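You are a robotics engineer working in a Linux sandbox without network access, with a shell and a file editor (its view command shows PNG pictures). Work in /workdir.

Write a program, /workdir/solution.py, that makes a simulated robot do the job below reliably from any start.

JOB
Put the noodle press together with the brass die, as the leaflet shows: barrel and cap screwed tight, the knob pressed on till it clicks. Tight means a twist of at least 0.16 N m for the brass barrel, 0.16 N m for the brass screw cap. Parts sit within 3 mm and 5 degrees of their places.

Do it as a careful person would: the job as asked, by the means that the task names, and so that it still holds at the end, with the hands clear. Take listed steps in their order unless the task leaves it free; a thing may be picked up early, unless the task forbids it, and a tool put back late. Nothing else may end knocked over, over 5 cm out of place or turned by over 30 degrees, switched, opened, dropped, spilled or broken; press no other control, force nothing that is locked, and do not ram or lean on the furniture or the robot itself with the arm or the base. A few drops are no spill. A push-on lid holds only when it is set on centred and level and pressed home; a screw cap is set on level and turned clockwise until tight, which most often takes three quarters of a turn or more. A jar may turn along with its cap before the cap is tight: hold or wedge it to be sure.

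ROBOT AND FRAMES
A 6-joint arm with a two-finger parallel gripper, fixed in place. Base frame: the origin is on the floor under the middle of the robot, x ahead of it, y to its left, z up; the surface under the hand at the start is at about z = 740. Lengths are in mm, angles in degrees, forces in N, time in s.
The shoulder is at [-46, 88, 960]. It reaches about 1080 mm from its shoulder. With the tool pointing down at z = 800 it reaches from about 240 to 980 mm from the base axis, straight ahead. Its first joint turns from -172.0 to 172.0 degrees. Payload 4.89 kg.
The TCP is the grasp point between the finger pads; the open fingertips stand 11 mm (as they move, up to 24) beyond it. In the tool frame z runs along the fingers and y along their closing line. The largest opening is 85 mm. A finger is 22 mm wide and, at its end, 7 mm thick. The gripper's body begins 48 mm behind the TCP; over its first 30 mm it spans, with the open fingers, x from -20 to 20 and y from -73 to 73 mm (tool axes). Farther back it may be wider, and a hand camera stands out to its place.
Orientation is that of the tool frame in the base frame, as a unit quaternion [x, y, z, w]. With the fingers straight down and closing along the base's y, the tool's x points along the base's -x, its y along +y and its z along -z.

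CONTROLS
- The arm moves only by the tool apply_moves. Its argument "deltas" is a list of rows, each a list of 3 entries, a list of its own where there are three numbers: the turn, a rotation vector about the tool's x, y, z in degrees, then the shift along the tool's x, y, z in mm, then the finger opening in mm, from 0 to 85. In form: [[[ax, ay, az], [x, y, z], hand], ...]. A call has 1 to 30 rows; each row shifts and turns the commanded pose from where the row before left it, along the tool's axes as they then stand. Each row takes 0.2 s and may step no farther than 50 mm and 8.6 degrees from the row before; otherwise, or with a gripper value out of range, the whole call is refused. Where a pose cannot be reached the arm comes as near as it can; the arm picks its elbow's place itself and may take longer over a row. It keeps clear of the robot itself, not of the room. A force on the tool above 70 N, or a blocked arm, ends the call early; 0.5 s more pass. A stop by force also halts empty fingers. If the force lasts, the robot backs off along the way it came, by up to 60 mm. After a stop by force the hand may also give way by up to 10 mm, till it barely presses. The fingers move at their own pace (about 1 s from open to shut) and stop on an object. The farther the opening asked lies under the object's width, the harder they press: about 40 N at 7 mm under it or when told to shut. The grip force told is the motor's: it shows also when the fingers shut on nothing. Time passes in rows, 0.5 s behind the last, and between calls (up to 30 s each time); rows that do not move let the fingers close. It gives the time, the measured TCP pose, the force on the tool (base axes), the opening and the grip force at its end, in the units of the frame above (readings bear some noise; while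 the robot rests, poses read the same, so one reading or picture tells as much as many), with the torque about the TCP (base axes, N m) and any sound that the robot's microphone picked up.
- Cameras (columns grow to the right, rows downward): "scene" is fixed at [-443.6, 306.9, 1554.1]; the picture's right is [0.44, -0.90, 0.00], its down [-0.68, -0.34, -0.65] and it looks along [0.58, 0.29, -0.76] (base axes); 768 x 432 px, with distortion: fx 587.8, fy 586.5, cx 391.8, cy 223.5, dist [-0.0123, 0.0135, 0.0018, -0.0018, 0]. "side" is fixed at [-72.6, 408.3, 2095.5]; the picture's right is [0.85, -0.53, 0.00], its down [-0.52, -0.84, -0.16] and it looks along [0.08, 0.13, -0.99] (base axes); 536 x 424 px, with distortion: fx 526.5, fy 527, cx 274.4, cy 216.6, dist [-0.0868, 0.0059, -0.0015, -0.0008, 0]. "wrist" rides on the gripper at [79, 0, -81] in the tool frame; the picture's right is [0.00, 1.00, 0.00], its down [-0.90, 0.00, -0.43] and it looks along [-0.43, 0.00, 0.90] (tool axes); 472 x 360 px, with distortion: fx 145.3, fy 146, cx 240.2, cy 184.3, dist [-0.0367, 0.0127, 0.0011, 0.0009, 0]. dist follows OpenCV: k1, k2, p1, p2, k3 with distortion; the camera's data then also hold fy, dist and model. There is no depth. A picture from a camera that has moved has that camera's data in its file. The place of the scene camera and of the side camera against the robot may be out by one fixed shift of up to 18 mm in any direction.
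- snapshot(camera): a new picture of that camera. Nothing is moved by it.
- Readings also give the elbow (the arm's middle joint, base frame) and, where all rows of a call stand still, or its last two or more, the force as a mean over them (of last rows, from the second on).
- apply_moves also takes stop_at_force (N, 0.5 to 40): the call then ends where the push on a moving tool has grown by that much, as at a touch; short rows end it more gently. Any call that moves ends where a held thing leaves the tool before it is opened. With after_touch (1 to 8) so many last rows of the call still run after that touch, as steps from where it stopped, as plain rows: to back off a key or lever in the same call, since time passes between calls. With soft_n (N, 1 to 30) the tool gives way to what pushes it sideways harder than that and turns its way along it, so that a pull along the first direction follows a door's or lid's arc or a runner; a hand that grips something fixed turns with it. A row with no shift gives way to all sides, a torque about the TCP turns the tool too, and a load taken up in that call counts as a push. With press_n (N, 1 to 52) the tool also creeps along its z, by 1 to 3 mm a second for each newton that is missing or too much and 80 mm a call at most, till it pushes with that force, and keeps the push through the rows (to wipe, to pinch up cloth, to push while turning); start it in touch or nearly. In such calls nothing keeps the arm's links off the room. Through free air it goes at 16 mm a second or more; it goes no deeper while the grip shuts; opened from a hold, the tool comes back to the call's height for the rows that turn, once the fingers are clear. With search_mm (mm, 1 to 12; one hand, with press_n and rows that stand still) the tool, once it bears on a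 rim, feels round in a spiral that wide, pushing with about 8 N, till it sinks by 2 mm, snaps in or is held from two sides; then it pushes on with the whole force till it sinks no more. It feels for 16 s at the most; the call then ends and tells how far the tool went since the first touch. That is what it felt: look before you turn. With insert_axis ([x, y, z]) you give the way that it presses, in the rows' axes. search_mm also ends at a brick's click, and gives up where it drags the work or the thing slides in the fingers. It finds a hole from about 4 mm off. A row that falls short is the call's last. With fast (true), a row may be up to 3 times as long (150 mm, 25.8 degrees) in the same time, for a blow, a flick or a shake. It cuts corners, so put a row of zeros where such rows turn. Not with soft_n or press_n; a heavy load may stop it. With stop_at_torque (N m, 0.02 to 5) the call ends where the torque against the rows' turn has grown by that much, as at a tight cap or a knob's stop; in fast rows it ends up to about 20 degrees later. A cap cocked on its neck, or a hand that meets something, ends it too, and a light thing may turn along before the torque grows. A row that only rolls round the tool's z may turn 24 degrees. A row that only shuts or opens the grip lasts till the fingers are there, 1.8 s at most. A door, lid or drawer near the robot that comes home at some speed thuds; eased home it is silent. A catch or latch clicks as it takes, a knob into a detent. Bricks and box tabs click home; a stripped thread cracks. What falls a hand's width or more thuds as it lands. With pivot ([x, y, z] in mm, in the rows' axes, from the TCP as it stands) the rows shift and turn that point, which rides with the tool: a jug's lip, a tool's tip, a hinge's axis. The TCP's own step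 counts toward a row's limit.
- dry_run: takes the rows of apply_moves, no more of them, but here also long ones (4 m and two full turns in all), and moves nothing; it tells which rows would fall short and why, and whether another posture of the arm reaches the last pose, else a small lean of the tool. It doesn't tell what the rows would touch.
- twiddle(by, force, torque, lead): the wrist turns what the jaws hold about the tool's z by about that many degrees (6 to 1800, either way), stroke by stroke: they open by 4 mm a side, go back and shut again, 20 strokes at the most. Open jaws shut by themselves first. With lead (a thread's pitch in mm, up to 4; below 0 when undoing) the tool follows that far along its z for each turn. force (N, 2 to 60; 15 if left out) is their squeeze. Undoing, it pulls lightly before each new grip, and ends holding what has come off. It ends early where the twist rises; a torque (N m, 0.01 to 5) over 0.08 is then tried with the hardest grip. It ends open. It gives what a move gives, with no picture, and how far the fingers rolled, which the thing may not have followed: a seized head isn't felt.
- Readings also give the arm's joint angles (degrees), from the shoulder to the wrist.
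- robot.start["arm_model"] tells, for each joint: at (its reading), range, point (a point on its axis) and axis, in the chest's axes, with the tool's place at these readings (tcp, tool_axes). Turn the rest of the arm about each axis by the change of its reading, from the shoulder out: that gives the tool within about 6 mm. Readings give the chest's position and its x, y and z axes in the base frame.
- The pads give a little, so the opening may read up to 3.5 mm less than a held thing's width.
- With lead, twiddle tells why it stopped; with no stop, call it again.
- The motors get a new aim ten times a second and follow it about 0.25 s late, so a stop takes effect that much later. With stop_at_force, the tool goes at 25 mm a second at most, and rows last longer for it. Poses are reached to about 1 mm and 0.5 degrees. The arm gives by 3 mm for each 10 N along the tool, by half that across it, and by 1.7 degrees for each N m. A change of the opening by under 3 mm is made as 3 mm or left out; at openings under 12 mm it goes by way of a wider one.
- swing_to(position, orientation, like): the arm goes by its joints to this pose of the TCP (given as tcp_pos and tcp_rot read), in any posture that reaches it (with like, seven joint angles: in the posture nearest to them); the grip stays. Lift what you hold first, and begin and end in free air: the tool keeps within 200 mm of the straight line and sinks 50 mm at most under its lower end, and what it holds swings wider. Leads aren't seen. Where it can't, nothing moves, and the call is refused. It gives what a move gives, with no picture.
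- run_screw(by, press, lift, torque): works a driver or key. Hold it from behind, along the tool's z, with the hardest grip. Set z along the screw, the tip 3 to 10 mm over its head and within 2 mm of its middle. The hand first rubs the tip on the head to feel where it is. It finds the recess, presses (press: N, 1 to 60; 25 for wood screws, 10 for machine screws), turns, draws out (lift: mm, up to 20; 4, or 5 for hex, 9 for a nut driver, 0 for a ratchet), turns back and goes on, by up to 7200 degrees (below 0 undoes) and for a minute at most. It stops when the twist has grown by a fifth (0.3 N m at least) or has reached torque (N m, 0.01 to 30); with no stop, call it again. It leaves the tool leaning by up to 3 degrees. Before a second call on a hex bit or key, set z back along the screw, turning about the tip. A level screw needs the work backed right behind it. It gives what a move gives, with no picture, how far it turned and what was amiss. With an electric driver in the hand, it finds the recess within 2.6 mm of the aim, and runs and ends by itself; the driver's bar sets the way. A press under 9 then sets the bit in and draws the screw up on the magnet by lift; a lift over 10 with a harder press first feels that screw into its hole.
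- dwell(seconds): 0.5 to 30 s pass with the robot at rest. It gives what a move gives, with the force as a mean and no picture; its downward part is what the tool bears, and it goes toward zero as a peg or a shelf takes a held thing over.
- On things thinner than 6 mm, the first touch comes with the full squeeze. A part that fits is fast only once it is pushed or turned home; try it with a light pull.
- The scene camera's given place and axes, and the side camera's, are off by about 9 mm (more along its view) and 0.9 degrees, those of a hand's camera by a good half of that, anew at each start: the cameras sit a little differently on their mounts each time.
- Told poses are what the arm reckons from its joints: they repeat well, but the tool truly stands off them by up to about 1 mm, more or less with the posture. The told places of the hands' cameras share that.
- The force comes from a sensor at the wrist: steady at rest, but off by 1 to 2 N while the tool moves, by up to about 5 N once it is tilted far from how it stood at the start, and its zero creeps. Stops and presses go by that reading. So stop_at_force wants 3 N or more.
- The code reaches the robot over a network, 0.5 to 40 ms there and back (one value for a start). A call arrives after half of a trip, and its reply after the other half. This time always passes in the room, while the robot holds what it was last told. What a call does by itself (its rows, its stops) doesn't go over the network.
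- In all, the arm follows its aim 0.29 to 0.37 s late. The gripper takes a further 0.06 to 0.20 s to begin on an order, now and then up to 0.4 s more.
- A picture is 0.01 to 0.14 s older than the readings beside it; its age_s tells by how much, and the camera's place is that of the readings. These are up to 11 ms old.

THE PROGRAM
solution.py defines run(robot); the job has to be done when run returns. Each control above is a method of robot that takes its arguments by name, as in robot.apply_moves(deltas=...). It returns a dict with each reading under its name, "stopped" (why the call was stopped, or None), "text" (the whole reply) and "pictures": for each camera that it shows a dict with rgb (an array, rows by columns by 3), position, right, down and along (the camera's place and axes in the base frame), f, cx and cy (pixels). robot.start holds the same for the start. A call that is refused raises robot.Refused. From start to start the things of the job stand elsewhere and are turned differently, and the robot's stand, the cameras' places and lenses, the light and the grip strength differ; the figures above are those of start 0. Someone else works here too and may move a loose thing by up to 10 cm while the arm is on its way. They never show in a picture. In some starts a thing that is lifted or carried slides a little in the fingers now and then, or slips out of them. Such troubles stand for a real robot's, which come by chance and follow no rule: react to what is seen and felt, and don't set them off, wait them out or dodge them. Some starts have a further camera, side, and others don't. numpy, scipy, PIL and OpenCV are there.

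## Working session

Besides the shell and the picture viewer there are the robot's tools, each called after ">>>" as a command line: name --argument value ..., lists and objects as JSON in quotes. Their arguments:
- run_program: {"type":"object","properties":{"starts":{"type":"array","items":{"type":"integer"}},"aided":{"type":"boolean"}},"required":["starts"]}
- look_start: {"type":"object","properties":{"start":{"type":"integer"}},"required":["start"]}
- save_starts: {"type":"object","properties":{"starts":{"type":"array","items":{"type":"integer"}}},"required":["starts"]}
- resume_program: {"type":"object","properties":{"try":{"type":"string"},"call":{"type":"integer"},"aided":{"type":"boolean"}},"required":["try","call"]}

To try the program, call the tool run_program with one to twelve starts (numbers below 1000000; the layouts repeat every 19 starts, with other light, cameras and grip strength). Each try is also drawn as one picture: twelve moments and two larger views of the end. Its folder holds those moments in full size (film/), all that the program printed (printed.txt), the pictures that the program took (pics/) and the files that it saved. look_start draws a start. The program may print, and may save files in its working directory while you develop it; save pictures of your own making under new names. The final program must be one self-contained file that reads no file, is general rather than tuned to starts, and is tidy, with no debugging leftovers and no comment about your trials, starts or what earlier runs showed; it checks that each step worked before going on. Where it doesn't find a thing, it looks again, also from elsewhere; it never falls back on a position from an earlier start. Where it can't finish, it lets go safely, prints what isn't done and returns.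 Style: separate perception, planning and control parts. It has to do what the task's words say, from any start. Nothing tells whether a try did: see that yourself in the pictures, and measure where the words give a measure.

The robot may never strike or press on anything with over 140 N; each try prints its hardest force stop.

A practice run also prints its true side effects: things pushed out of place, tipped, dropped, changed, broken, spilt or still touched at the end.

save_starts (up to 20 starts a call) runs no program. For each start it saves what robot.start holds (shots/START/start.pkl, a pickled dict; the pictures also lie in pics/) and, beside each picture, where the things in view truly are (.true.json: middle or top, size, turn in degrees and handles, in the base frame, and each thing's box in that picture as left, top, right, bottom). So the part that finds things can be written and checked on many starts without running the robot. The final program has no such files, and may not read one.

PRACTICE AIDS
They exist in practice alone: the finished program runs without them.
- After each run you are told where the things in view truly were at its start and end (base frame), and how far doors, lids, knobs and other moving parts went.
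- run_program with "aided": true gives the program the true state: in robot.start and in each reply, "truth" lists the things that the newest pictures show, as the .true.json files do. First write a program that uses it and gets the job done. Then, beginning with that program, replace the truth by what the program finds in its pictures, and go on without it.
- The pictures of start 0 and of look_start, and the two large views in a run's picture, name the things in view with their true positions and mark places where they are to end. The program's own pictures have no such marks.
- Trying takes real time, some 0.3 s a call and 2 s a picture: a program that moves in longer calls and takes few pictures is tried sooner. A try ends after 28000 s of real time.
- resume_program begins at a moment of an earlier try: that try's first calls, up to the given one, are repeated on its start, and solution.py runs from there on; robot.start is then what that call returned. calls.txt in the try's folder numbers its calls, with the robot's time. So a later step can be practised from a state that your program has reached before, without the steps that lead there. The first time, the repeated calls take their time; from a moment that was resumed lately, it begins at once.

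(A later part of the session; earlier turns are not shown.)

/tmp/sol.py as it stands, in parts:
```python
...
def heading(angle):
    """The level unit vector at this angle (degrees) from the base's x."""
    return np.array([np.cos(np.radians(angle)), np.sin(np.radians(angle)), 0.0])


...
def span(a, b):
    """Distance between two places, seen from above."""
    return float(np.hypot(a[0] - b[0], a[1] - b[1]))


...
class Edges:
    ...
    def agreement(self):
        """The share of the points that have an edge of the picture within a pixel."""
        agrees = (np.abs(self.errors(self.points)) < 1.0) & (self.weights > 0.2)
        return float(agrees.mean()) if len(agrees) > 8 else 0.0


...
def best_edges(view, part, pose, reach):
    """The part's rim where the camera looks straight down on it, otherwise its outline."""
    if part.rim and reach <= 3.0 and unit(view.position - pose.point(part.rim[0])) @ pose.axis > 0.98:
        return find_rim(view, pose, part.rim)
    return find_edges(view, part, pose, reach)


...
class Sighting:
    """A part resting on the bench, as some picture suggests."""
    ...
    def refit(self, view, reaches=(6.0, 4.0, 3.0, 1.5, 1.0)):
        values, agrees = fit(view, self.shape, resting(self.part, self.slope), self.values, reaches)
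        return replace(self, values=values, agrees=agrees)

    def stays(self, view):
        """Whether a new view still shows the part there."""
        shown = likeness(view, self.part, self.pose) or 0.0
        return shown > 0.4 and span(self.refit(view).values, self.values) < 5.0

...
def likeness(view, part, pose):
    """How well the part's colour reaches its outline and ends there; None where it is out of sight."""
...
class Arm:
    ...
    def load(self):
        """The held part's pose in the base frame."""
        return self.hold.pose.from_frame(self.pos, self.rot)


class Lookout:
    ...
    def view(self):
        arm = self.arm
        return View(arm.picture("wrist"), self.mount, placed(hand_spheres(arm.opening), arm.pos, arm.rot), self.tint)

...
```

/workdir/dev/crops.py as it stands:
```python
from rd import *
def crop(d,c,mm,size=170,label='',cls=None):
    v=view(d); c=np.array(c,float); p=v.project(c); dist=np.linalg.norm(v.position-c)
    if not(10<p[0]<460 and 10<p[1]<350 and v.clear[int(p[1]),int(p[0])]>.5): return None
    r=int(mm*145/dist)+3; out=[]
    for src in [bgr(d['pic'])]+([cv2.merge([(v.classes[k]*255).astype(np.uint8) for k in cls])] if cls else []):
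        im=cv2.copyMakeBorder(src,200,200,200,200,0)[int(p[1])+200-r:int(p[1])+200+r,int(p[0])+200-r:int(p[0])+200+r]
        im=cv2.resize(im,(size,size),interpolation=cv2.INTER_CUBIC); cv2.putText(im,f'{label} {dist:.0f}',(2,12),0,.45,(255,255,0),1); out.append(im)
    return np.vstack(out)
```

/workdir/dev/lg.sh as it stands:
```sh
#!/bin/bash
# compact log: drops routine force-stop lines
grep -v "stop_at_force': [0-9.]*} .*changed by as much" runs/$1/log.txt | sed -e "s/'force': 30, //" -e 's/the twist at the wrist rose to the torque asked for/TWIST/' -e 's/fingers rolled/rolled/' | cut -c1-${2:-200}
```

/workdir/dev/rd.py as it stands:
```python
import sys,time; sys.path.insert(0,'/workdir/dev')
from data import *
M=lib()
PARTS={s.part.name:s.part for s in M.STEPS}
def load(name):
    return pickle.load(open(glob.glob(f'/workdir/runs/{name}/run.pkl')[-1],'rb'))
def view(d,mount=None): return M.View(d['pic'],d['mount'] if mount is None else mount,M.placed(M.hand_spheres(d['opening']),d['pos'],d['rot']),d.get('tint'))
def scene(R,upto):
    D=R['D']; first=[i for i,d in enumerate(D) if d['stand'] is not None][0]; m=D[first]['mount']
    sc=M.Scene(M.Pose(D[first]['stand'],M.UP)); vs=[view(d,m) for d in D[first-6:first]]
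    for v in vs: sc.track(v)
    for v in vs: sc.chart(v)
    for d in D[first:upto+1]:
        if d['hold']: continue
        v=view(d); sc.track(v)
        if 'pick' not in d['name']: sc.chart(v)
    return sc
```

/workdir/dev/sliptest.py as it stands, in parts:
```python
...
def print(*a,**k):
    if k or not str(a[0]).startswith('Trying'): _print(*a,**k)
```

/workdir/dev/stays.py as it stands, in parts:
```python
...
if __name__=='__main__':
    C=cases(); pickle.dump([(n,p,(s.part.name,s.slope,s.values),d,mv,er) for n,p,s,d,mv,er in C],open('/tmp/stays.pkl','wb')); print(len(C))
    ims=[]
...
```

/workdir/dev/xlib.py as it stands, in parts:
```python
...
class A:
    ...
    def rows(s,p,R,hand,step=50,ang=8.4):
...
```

View /workdir/v/a.png

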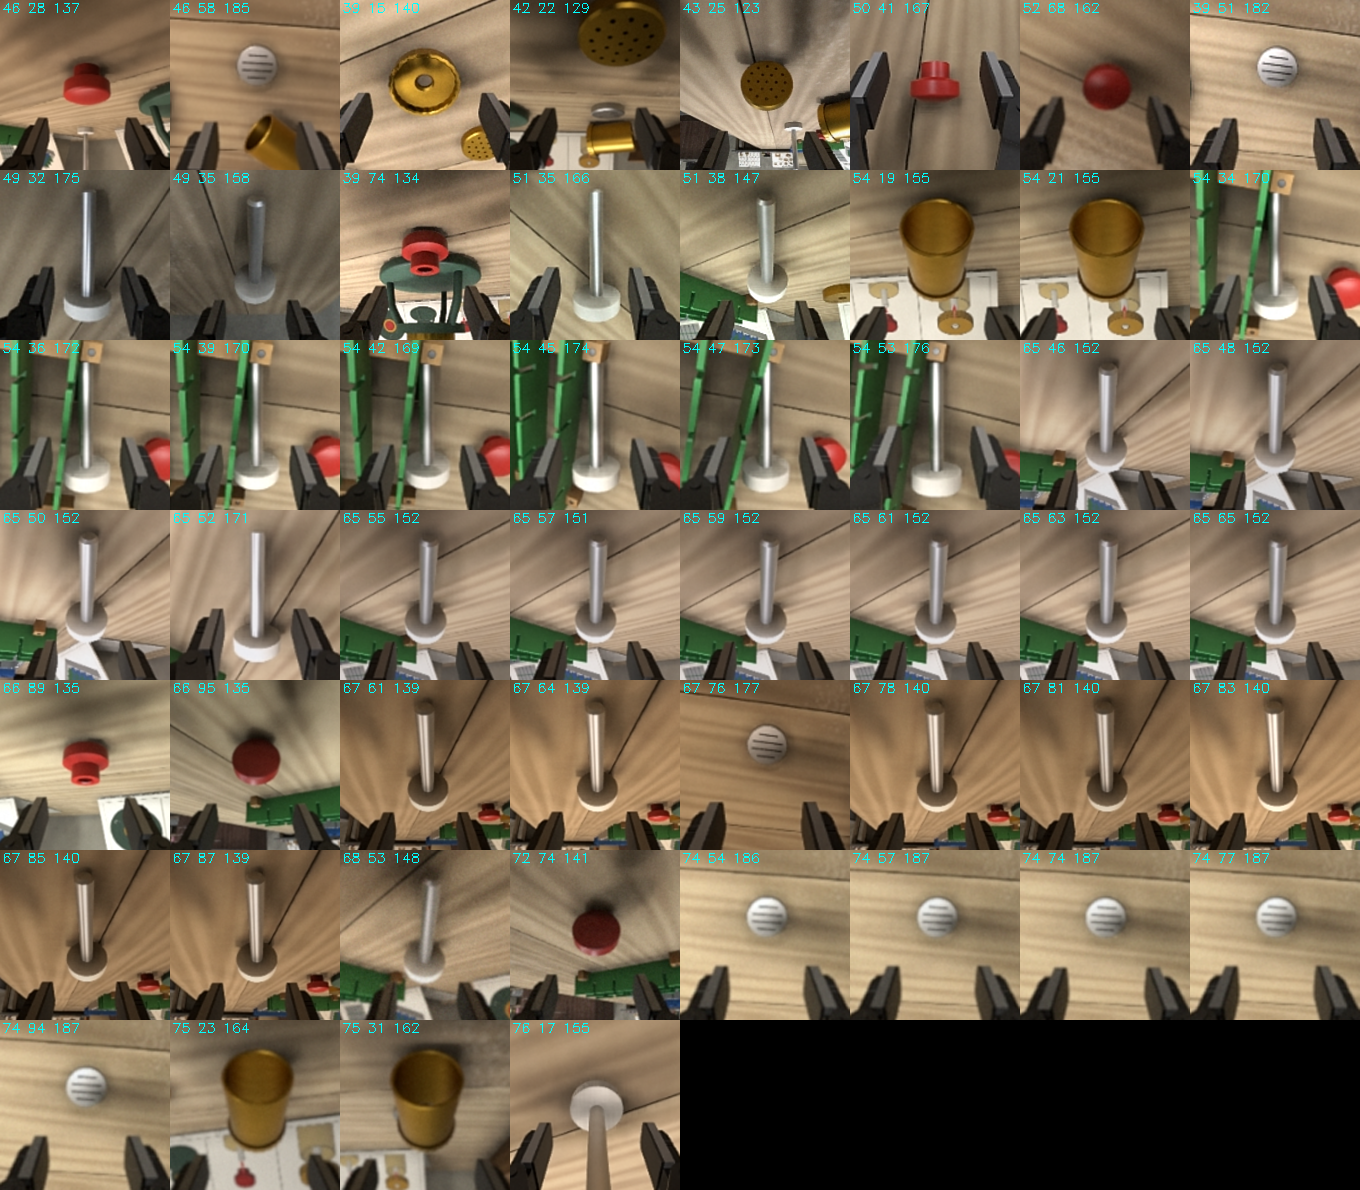

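```bash
cd /workdir/dev && cat > t73.py <<'EOF'
from crops import *
from dataclasses import replace
C=pickle.load(open('/tmp/stays.pkl','rb')); rng=np.random.default_rng(0); rows=[]
for name,p,(pn,slope,values),d,moved,err in C:
    if err>3: continue
    v=view(d)
    for off in (0,8,15):
        s=M.Sighting(PARTS[pn],slope,values+off*M.heading(rng.uniform(0,360)))
        l=M.likeness(v,s.part,s.pose) or 0; r=s.refit(v); 
        rows.append((off,list(PARTS).index(pn),slope,l,M.likeness(v,r.part,r.pose) or 0,M.span(r.values,s.values),r.agrees,M.best_edges(v,s.shape,s.pose,1.5).agreement()))
A=np.array(rows); np.save('/tmp/st.npy',A)
off,part,slope,l,l2,sh,ag,here=A.T
rules={'old':(l>.4)&(sh<5),'like':(l>.33)&~((sh>5)&(l2>l+.12)),'agree':(l>.33)&~((sh>5)&(ag>here+.25)),'both':(l>.33)&~((sh>5)&((ag>here+.25)|(l2>l+.15)))}
for k,ok in rules.items(): print(k,[(o,int(ok[off==o].sum()),int((off==o).sum())) for o in (0,8,15)])
print(A[(off==0)&~rules['both']].round(2))
EOF
python3 t73.py
```

```text
old [(0, 418, 437), (8, 5, 437), (15, 0, 437)]
like [(0, 435, 437), (8, 5, 437), (15, 5, 437)]
agree [(0, 435, 437), (8, 6, 437), (15, 6, 437)]
both [(0, 435, 437), (8, 5, 437), (15, 5, 437)]
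[[ 0.    3.   90.    0.3   0.3   1.86  0.8   0.33]
 [ 0.    0.   90.    0.    0.    3.27  0.29  0.12]]
```

```bash
cd /workdir && dev/lg.sh 020_start68 170 | sed -n '/SABOTAGE drop plunger/,/press_home/p'; dev/lg.sh 020_start73 170 | head -8; dev/lg.sh 020_start74 170 | sed -n '/SABOTAGE drop plunger/,+3p'; grep -h -A1 "held p" runs/020_*/log.txt | grep -B1 "slid in" | cut -c1-120; sed -n '/SABOTAGE drop brass/,/press_home/p' runs/020_start71/log.txt | cut -c1-200
```

```text
 428.5 SABOTAGE drop plunger [318.2, 822.6, 1010.4]
 439.0 search #193 p46 plunger 180.0
 447.2 locate #196 p47 plunger -9.4 [387.5, 900.3, 48.5] 0.79 ([319.0, 824.0, 794.0], 0, -110.0)
 447.2    grasp margin -5.71 lean 20 roll -12 
 463.6 assemble/pick #201 p48 TROUBLE Trouble the fingers met something beside the plunger
 471.4 locate #206 p49 plunger -9.4 [387.7, 900.6, 48.8] 0.81 ([319.0, 824.0, 794.0], 0, -110.0)
 471.4    grasp margin -8.5 lean 30 roll 0.0 END
 489.9 pick #214 p51 14.9 [0.3, -5.7, 32.6] pitch 73.92 spin 95.7
 509.4 set_down #220 p51 [299.2, 829.0, 820.8] -9.4 [270.5, 798.6, -133.8]
 513.9 locate #223 p52 plunger -9.4 [274.0, 796.9, 225.2] 0.76 ([319.0, 824.0, 794.0], 0, -110.0)
 527.8 pick #230 p54 12.0 [-50.9, -0.0, 51.5] pitch 58.35 spin 20.1
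 543.0 set_down #235 p54 [255.7, 788.4, 883.7] 90.0 [270.5, 798.6, 8.7]
 550.6 locate #238 p55 plunger 90.0 [270.6, 798.9, 8.7] 1.0 ([319.0, 824.0, 794.0], 0, -110.0)
 562.0 pick #245 p57 12.0 [0.8, 0.0, 104.6] pitch -0.24 spin -29.7
 571.6 bring #250 p59 [110.6, 838.2, 740.0] ([110.0, 839.0, 781.0], 0, -29.0) held ([319.0, 824.0, 794.0], 0, -110.0)
 599.9    # 253 apply_moves {'press_n': 12.0, 'search_mm': 4.0} [110.4, 838.7, 934.2] F [-1.2, 0.7, 7.3] Tz -0.05 o 12.0  []
 601.4 insert #254 p59 89.6 [110.3, 838.5, 934.2]
 617.8    # 261 apply_moves {'press_n': 15.0} [110.2, 837.5, 960.0] F [-1.0, -1.0, 15.4] Tz -0.02 o 0.0  []
 621.2 press_home #264 p59 plunger 195.7 196.0
  29.3 get_bearings #18 p9 [0.6, -6.1, -2.9, -0.1, 0.1, 0.2] [98.4, 664.3, 740.0] ([98.0, 664.0, 781.0], 0, -158.0) {'stand': 0.99, 'cap': 0.99, 'knob': 0.93, 'brass die'
  44.1 locate #21 p10 brass die 90.0 [-129.1, 861.3, 0.0] 1.0 ([-129.0, 861.0, 745.0], 0, -164.0)
  53.7 pick #28 p12 43.7 [0.2, 0.0, 26.2] pitch 0.23 spin -90.0
  58.7    # 31 apply_moves {} [-114.8, 849.4, 889.9] F [0.0, 0.5, 0.4] Tz 0.01 o 49.6  ['heard: thud']
  58.7 SABOTAGE drop brass die [-114.8, 849.4, 889.9]
  73.9 search #39 p14 brass die 180.0
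  81.7 locate #42 p15 brass die 90.0 [-109.8, 850.8, 0.0] 1.0 ([-110.0, 851.0, 745.0], 0, -170.0)
  92.2 pick #49 p17 43.7 [0.1, -0.0, 26.4] pitch -0.11 spin 60.1
 413.5 SABOTAGE drop plunger [116.5, 566.8, 1012.1]
 416.9    # 166 apply_moves {} [116.5, 566.8, 1012.1] F [-0.6, -0.7, 0.2] Tz 0.01 o 20.0  ['heard: thud, thud']
 419.1    # 167 apply_moves {} [193.0, 572.1, 1012.5] F [-0.7, -0.2, 0.6] Tz 0.03 o 84.8  ['heard: thud']
 439.5 search #179 p44 plunger 180.0
 665.3    held p69 [1.0, 2.6] 3.18 ([453.0, 532.0, 953.0], 0, 105.0)
 665.3 assemble/bring #298 p69 TROUBLE Trouble the plunger slid in the fingers
--
 280.8    held p44 [2.8, 0.6] 4.62 ([400.0, 321.0, 768.0], 93, -64.0)
 280.8 assemble/bring #148 p44 TROUBLE Trouble the barrel slid in the fingers
--
 361.6    held p42 [3.0, 0.4] 3.65 ([438.0, 479.0, 874.0], 0, -24.0)
 361.6 assemble/bring #166 p42 TROUBLE Trouble the barrel slid in the fingers
  63.1 SABOTAGE drop brass die [285.9, 534.2, 890.2]
  72.2 search #37 p13 brass die 180.0
  78.5 locate #40 p14 brass die 90.0 [284.6, 531.3, 0.0] 0.96 ([285.0, 532.0, 745.0], 0, 127.0)
  89.8 pick #47 p16 43.9 [0.1, 0.0, 25.8] pitch -0.05 spin -0.2
  98.1 bring #52 p18 [437.1, 479.8, 740.0] ([437.0, 480.0, 781.0], 0, -30.0) held ([438.0, 480.0, 840.0], 0, 117.0)
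 102.5    # 53 apply_moves {'stop_at_force': 5.0} [436.9, 479.9, 847.1] F [-0.5, 0.3, -0.4] Tz 0.02 o 43.6 stopped in row 11: the force on the tool changed by as much  []
 119.8    # 54 apply_moves {'press_n': 8.0, 'search_mm': 4.0} [436.8, 477.5, 845.3] F [-6.5, 12.0, 5.8] Tz -0.08 o 43.6  []
 121.1    # 55 apply_moves {'stop_at_force': 5.0} [436.7, 477.6, 845.2] F [-0.7, 1.3, 0.2] Tz 0.0 o 43.6 stopped in row 3: the force on the tool changed by as much a []
 121.1 insert #55 p18 79.4 [436.7, 477.6, 845.2]
 132.0    # 61 apply_moves {'stop_at_force': 5.0} [437.7, 479.3, 851.9] F [-0.1, 0.4, 0.5] Tz 0.02 o 0.0 stopped in row 9: the force on the tool changed by as much a []
 134.7    # 62 apply_moves {'press_n': 15.0} [437.7, 479.2, 851.8] F [-3.0, -2.0, 14.5] Tz -0.02 o 0.0  []
 137.0    # 64 apply_moves {'stop_at_force': 5.0} [437.7, 479.3, 851.9] F [-0.2, 0.4, 0.6] Tz 0.01 o 0.0 stopped in row 3: the force on the tool changed by as much a []
 138.1 press_home #65 p18 brass die 87.5 88.0
```

```bash
cd /workdir; wc -l src/*.py; cat dev/build.sh; cat src/24_detect.py
```

```text
   27 src/00_head.py
   84 src/05_parts.py
   79 src/10_geometry.py
  253 src/20_view.py
   41 src/22_calib.py
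  174 src/24_detect.py
   85 src/26_scene.py
   67 src/28_hand.py
   81 src/30_kinematics.py
  239 src/40_plan.py
  123 src/50_arm.py
  149 src/60_lookout.py
  106 src/70_handler.py
  169 src/80_job.py
 1677 total
#!/bin/bash
cd /workdir; cat src/*.py > solution.py
[ "$1" = final ] || cat dev/hook.py $1 >> solution.py
python3 -m pyflakes solution.py 2>/dev/null; python3 -m py_compile solution.py && wc -l solution.py
def resting(part, slope):
    """The part's poses on the bench with its axis at this slope, by (x, y, heading) of its middle."""
    rise, run = np.sin(np.radians(slope)), np.cos(np.radians(slope))
    lowest = min(h * rise - r * run for piece in part.pieces for h, r in piece)

    def pose(values):
        axis = run * heading(values[2]) + rise * UP
        return Pose(at(values[:2] - axis[:2] * part.height / 2.0, BENCH - lowest), axis)

    return pose


@dataclass
class Sighting:
    """A part resting on the bench, as some picture suggests."""
    part: Part
    slope: float
    values: np.ndarray
    belief: float = 0.3
    agrees: float = 0.0

    @property
    def pose(self):
        return resting(self.part, self.slope)(self.values)

    @property
    def shape(self):
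        return self.part.showing(self.pose.axis)

    def refit(self, view, reaches=(6.0, 4.0, 3.0, 1.5, 1.0)):
        values, agrees = fit(view, self.shape, resting(self.part, self.slope), self.values, reaches)
        return replace(self, values=values, agrees=agrees)

    def stays(self, view):
        """Whether a new view still shows the part there."""
        shown = likeness(view, self.part, self.pose) or 0.0
        return shown > 0.4 and span(self.refit(view).values, self.values) < 5.0

    def weigh(self, view):
        """Moves the belief toward what this view shows; the nearer the view, the more."""
        shown = likeness(view, self.part, self.pose)
        if shown is not None:
            nearness = 200.0 / np.linalg.norm(view.position - self.pose.foot)
            self.belief += np.clip(nearness ** 1.5, 0.15, 0.7) * (shown - self.belief)

    def repeats(self, other):
        return (self.part, self.slope) == (other.part, other.slope) and span(self.values, other.values) < 8.0 \
            and self.pose.axis @ other.pose.axis > 0.9


def tip_shows(view, part, pose):
    """Whether the end of an upright rod stands out as a spot: 1 or 0, or in between where one cannot tell."""
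    tip, beyond = (view.project(circle(pose, height, 3.5, 8))[None] for height in (part.height, part.height + 22.0))
    disc = view.project(circle(pose, 0.0, 1.3 * part.radius)).astype(np.float32)
    if sample(view.clear, tip).min() < 0.5 or cv2.pointPolygonTest(disc, tuple(tip[0].mean(axis=0)), False) > 0:
        return 0.35
    return max(sample(mask, tip).max() * (1.0 - 0.65 * sample(mask, beyond).mean())
               for mask in (view.classes[part.colour], 1.0 - view.classes["wood"]))


def hollow_shows(view, part, pose, end):
    """Whether the part's end at this height shows a dark hollow, from 0 to 1."""
    spokes = view.project(np.array([circle(pose, end, radius, 16) for radius in np.linspace(*part.hollow, 12)]))
    light = sample(view.rgb, spokes)[..., :2].sum(axis=2)
    dips = 1.0 - light.min(axis=0) / (np.minimum(light[0], light[-1]) + 1.0)
    seen = sample(view.clear, spokes).min(axis=0) > 0.5
    return ramp(dips[seen].mean(), 0.06, 0.14) if seen.any() else 0.5


def marks_agree(view, part, pose):
    """How well the small marks show that tell a part from its look-alikes and one of its ends from the other."""
    facing = unit(view.position - pose.foot) @ pose.axis
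    if part.rod and pose.axis[2] > 0.9:
        return tip_shows(view, part, pose)
    if part.hollow and facing > 0.7:
        return 1.0 - hollow_shows(view, part, pose, part.height)
    if part.hollow and facing < -0.7:
        return hollow_shows(view, part, pose, 0.0)
    return 1.0


def likeness(view, part, pose):
    """How well the part's colour reaches its outline and ends there; None where it is out of sight."""
    shape = part.showing(pose.axis)
    points, normals = outline(view, shape, pose)
    if len(points) < 16:
        return None
    slack = max(2.0, 0.1 * part.radius * view.focal[0] / np.linalg.norm(view.position - pose.foot))
    pixels = view.project(points)[:, None] + normals[:, None] * np.array([-slack, slack, slack + 2.0])[:, None]
    colour, wood = sample(view.classes[part.colour], pixels), sample(view.classes["wood"], pixels)
    edge = np.clip(colour[:, 0] - colour[:, 1], 0.0, 1.0).mean()
    on_bench = ramp(wood[:, 2].mean(), 0.1, 0.6)
    return float(edge * (0.3 + 0.7 * marks_agree(view, part, pose)) * (0.3 + 0.7 * on_bench))


def area_and_centre(pixels):
    moments = cv2.moments(cv2.convexHull(pixels.astype(np.float32)))
    area = max(moments["m00"], 1e-6)
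    return area, np.array([moments["m10"], moments["m01"]]) / area


def laid_over(view, part, slope, angle, centre):
    """The sighting whose outline is centred on this pixel, and that outline's area; None if there is none."""
    sighting = Sighting(part, slope, angle * UP)
    level = sighting.pose.point(sighting.shape.height / 2.0)[2]
    place = view.on_level(centre, level)
    if place is None:
        return None, 0.0
    sighting.values = at(place, angle)
    area, middle = area_and_centre(view.project(np.vstack(hulls(view, sighting.shape, sighting.pose))))
    shown = view.on_level(middle, level)
    sighting.values = at(place if shown is None else 2.0 * place - shown, angle)
    return sighting, area


def best_headings(view, part, slope, contour):
    """The lying sighting that best covers a patch, and the best one that points the other way."""
    patch = cv2.drawContours(np.zeros(view.clear.shape, np.uint8), [contour], 0, 1, -1) > 0
    centre, rated = area_and_centre(contour)[1], []
    for angle in range(0, 360, 15):
        sighting = laid_over(view, part, slope, angle, centre)[0]
        mask = cover(view, sighting.shape, sighting.pose, 0)
        rated.append((np.count_nonzero(mask & patch) / np.count_nonzero(mask | patch), sighting))
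    rated.sort(key=lambda item: -item[0])
    opposite = next(item for item in rated if abs(wrap(item[1].values[2] - rated[0][1].values[2])) > 120.0)
    return [sighting for overlap, sighting in (rated[0], opposite) if overlap > 0.45]


def proposals(view, part):
    """Poses of the part that would explain a patch of its colour."""
    mask = (view.classes[part.colour] * view.clear > 0.5).astype(np.uint8)
    found = []
    for contour, slope in product(cv2.findContours(mask, cv2.RETR_EXTERNAL, cv2.CHAIN_APPROX_NONE)[0], part.slopes):
        area, centre = area_and_centre(contour)
        if area < 20.0:
            continue
        lying = abs(slope) != 90.0
        rough = [laid_over(view, part, slope, angle, centre) for angle in ((0, 60, 120) if lying else (0,))]
        if not any(0.45 * expected < area < 1.8 * expected for _, expected in rough):
            continue
        for start in best_headings(view, part, slope, contour) if lying else [rough[0][0]]:
            sighting = start.refit(view, (5.0, 3.0, 1.5))
            if (likeness(view, part, sighting.pose) or 0.0) > 0.3:
                found.append(sighting)
    return found


def rod_lean(view, upright):
    """How far the end of the plunger's rod, a bright spot from above, stands off its upright place."""
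    x, y = np.mgrid[-24.0:24.1:0.5, -24.0:24.1:0.5]
    offsets = np.dstack([x, y, np.zeros(x.shape)])
    light = sample(view.rgb.min(axis=2), view.project(upright + offsets))
    spot = (ndimage.gaussian_filter(light, 6.0) - ndimage.gaussian_filter(light, 12.0)) * (np.hypot(x, y) < 15.0)
    lean = offsets[np.unravel_index(spot.argmax(), spot.shape)]
    return lean if spot.max() > 30.0 and np.linalg.norm(lean) > 2.0 else np.zeros(3)


def fit_held(view, part, pose, side, start):
    """Fits a held part that may have slid down by some mm and tipped by some degrees about the closing line `side`.

    Returns these two numbers, and by how many pixels its outline has clearly moved from `start`."""
    def slid(values):
        axis = turn(values[1] * side) @ pose.axis
        return Pose(pose.point(part.pinch) - values[0] * UP - part.pinch * axis, axis)

    shape = part.showing(pose.axis)
    values, agrees = fit(view, shape, slid, start, (10.0, 6.0, 4.0, 3.0, 1.5, 1.0))
    if agrees < max(0.65, best_edges(view, shape, slid(start), 1.5).agreement() + 0.2):
        return values, 0.0
    before, after = (view.project(np.vstack([circle(slid(v), h, part.radius, 8) for h in (0.0, shape.height)]))
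                     for v in (start, values))
    return values, float(np.linalg.norm(after - before, axis=1).max())
```

```bash
cd /workdir; cat src/60_lookout.py src/70_handler.py
```

```text
class Lookout:
    """Takes the hand camera about the bench and keeps the scene up to date."""

    def __init__(self, arm, cameras):
        self.arm, self.kin = arm, arm.kin
        self.fixed_cameras = [name for name in cameras if name != "wrist"]
        self.mount, self.tint, self.scene = np.zeros(6), None, None

    def view(self):
        arm = self.arm
        return View(arm.picture("wrist"), self.mount, placed(hand_spheres(arm.opening), arm.pos, arm.rot), self.tint)

    def stand_guesses(self):
        """Where the fixed cameras, and the hand's from where it is, show the stand; the likeliest first."""
        views = [View(self.arm.picture(name)) for name in self.fixed_cameras] + [self.view()]
        found = [(likeness(view, STAND, s.pose), s.values) for view in views for s in proposals(view, STAND)]
        return [at(values, BENCH) for _, values in sorted(found, key=lambda item: -item[0])]

    def circle_stand(self, place):
        """Views of the stand from all round and from straight above, following it as they show it."""
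        arm, views = self.arm, []
        for index, (spin, out, z) in enumerate(((-90, 190, HIGH), (0, 190, HIGH), (90, 190, HIGH),
                                                (130, 0, LOW), (0, 0, LOW), (-130, 0, LOW))):
            rot = pointing_down(self.kin.yaw(place, spin))
            pos = at(place, z) + (out - CAMERA_OUT) * rot[:, 0]
            if index == 0:
                arm.move(self.kin.within_reach(at(arm.pos, TOP), arm.rot))
                arm.move(self.kin.within_reach(at(pos, TOP), rot), rot)
            arm.move(self.kin.within_reach(pos, rot), rot)
            if index == 0:
                self.tint = tint_round(self.view(), place)
            view = self.view()
            seen = max(proposals(view, STAND), key=lambda s: likeness(view, STAND, s.pose), default=None)
            if seen and span(seen.values, place) < (30.0 if views else 150.0):
                views.append(view)
                place = at(seen.values, BENCH)
            elif len(views) < index or index > 2:
                return None
        return views, place

    def get_bearings(self):
        """Finds the stand, calibrates the hand camera on it and takes stock of the bench."""
        for attempt in range(8):
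            self.tint = None
            guesses = self.stand_guesses()
            if not guesses:
                self.arm.rise_to(TOP + 60.0)
                rot = pointing_down(self.kin.yaw(self.arm.pos, (0, 90, -90, 150)[attempt % 4]))
                self.arm.move(self.kin.within_reach(self.arm.pos, rot), rot)
                continue
            circled = self.circle_stand(guesses[attempt // 2 % len(guesses)])
            if circled:
                views, place = circled
                mount, stand, agrees = calibrate(views, place)
                if agrees > 0.8 - 0.04 * attempt:
                    self.mount, self.scene = mount, Scene(stand)
                    for view in views:
                        self.scene.track(view)
                    for view in views:
                        self.scene.chart(view)
                    return
        raise DeadEnd("the stand was not found")

    def planner(self, opening=None, without=None):
        return Planner(self.kin, Room(self.scene, without), opening or self.arm.opening, self.arm.hold)

    def travel(self, pos, rot):
        arm = self.arm
        for via_pos, via_rot in self.planner(max(arm.opening, arm.jaw)).route(arm.aim, (pos, rot)):
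            if np.linalg.norm(via_pos - arm.aim[0]) > 2.0 or not np.allclose(via_rot, arm.aim[1], atol=0.02):
                arm.move(via_pos, via_rot)

    def look(self, chart=True):
        """Takes a picture and brings the scene up to date with what it shows beside the hand and its load."""
        view = self.view()
        beside = view.without(self.arm.hold.part, self.arm.load) if self.arm.hold else view
        self.scene.track(beside)
        if chart:
            self.scene.chart(beside)
        return view

    def look_down_on(self, point, z, spin=0.0, then_over=False):
        """A view from over the point; None if the hand has no room there."""
        planner = self.planner()
        pos, rot = planner.look_pose(point, z, self.arm.yaw, spin, then_over)
        if planner.margin(pos, rot) < 0.0:
            return None
        self.travel(pos, rot)
        return self.look()

    def search(self, part, radius):
        """Looks over the bench in a ring round the stand, until the part shows."""
        centre = self.scene.stand.foot
        for angle in bearing(self.kin.base - centre) + np.array([0.0, 55.0, 110.0, -55.0, -110.0, 180.0]):
            point = centre + radius * heading(angle)
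            if span(point, self.kin.base) < 350.0:
                continue
            planner = self.planner()
            pos, rot = planner.look_pose(point, HIGH, angle)
            if planner.margin(pos, rot) > 5.0:
                self.travel(pos, rot)
                self.look()
                guess = self.scene.best().get(part)
                if guess and guess.belief > 0.5:
                    return

    def locate(self, part):
        """Finds a loose part and measures its place from straight above."""
        self.arm.jaw = 85.0
        radii = [180.0, 330.0, 480.0, 120.0, 260.0, 400.0]
        for attempt in range(1, 28):
            guess = self.scene.best().get(part)
            if guess is None or guess.belief < 0.25 or attempt % 4 == 0:
                if not radii:
                    break
                self.search(part, radii.pop(0))
                continue
            z = LOW + 0.4 * max(part.height - 75.0, 0.0) + (20.0 if attempt % 2 == 0 else 0.0)
            view = self.look_down_on(guess.values, z, spin=(0.0, 0.0, 0.0, 90.0, -90.0)[attempt % 5])
            if view is None:
                guess.belief = 0.0
                continue
            found, quality = self.scene.measure(view, guess)
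            if quality > max(1.35 - 0.05 * attempt, 1.0):
                return found
        raise DeadEnd(f"the {part.name} was not found")

    def measure_stand(self, view):
        """The stand's pose; None if the view does not show it where it was thought to be."""
        if self.arm.hold:
            view = view.without(self.arm.hold.part, self.arm.load)
        sighting = Sighting(STAND, 90.0, at(self.scene.stand.foot, 0.0)).refit(view)
        return sighting.pose if sighting.agrees > 0.6 else None

    def sight_stand(self, z):
        """Measures the stand's place from straight above, seeking it if it has been moved. Returns that view."""
        arm = self.arm
        for _ in range(5):
            view = self.look_down_on(self.scene.stand.foot, z, then_over=True)
            stand = view and self.measure_stand(view)
            if stand is None:
                self.search(STAND, 150.0)
                continue
            self.scene.stand, off = stand, at(stand.foot - view.position, 0.0)
            if np.linalg.norm(off) < 45.0 or not self.kin.reaches(arm.pos + off, arm.rot):
                return view
        raise Trouble("the stand was not found again")


class Handler:
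    """Picks loose parts up, stands them upright and puts them down."""

    def __init__(self, lookout):
        self.lookout, self.arm, self.scene = lookout, lookout.arm, lookout.scene
        self.failed = []            # grasps on which the fingers met something
        self.slide_limit = 2.6      # pixels
        self.safe_height = BENCH    # above this the hand is free to move aside

    def held_fit(self, view, start):
        return fit_held(view, self.arm.hold.part, self.arm.load, self.arm.rot[:, 1], start)

    def check_hold(self, view):
        """Makes sure that the part is still in the fingers, and as it was gripped."""
        hold = self.arm.hold
        if not self.arm.has(hold.width):
            raise Trouble(f"the {hold.part.name} slipped out of the fingers")
        if self.held_fit(view, hold.seen)[1] > self.slide_limit:
            self.slide_limit += 0.5
            raise Trouble(f"the {hold.part.name} slid in the fingers")

    def pick(self, sighting, must_turn):
        arm, part = self.arm, sighting.part
        grasp = self.lookout.planner(jaw_for(part.width), part).grasp(sighting, arm.yaw, self.failed, must_turn)
        arm.jaw = jaw_for(grasp.width)
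        self.lookout.travel(grasp.above, grasp.rot)
        self.safe_height = grasp.above[2]
        if not sighting.stays(self.lookout.look(chart=False)):
            self.scene.doubted.append(sighting)
            raise Trouble(f"the {part.name} is not where it was seen")
        if arm.feel(grasp.pos, 7.0, step=4.0):
            self.failed.append(grasp)
            raise Trouble(f"the fingers met something beside the {part.name}")
        if not arm.grip(grasp.width):
            self.scene.doubted.append(sighting)
            if arm.opening > grasp.width:
                self.failed.append(grasp)
            raise Trouble(f"the fingers missed the {part.name}")
        arm.hold = grasp.hold(sighting, arm.pos, arm.rot)
        self.scene.remove(sighting)
        arm.hold.seen = self.held_fit(self.lookout.view(), np.zeros(2))[0]
        arm.move(grasp.above, step=20.0)

    def release(self, z):
        """Opens the fingers round the part and draws them straight up to this height."""
        width, self.arm.hold = self.arm.hold.width, None
        self.arm.set_jaw(width + 14.0)
        self.arm.rise_to(z, step=15.0)

    def set_down(self):
        """Puts the held part on a free spot, as nearly upright as the hold allows."""
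        arm, part, planner = self.arm, self.arm.hold.part, self.lookout.planner()
        for pos, rot, sighting in planner.set_downs(arm.pos, self.scene.stand):
            try:
                planner.route(arm.aim, (pos + 25.0 * UP, rot))
            except Trouble:
                continue
            self.lookout.travel(pos + 25.0 * UP, rot)
            self.safe_height = pos[2] + rise_over(part, sighting.pose, pos)
            arm.feel(pos - 12.0 * UP, 4.0, step=1.5)
            self.scene.restore(part, sighting)
            self.release(self.safe_height)
            return
        raise Trouble(f"there is no free spot for the {part.name}")

    def fetch(self, part):
        """Ends with the part hanging upright in the hand, in line with the tool."""
        last_slope = None
        for _ in range(7):
            sighting = self.lookout.locate(part)
            self.pick(sighting, must_turn=sighting.slope == last_slope)
            if sighting.slope == 90.0 and abs(self.arm.hold.pitch) < 3.0:
                return
            last_slope = sighting.slope
            self.set_down()
        raise Trouble(f"the {part.name} could not be stood upright")

    def clear_hand(self):
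        """Lifts clear and puts down whatever is still in the fingers."""
        arm = self.arm
        if arm.hold and not arm.grip(arm.hold.width):
            self.scene.restore(arm.hold.part)
            arm.hold = None
        if not arm.hold:
            arm.set_jaw(arm.opening + 20.0)
        elif arm.pos[2] < self.safe_height - 3.0:
            self.ease_free()
        arm.rise_to(self.safe_height, step=15.0)
        if arm.hold:
            self.set_down()

    def ease_free(self):
        """Pulls the held part up lightly; if it is fast to something, the fingers leave it there."""
        arm, part, origin = self.arm, self.arm.hold.part, self.arm.aim[0]
        if arm.feel(origin + 14.0 * UP, 6.0, step=1.5):
            arm.feel(origin, 12.0, step=1.5)
            self.release(self.safe_height + 30.0)
            raise DeadEnd(f"the {part.name} is stuck")

    def let_go_below(self):
        """Lowers the held part straight down until it bears, and leaves it there."""
        arm, z = self.arm, self.arm.pos[2]
        arm.feel(at(arm.aim[0], BENCH + 10.0), 4.0)
        self.release(z)
```

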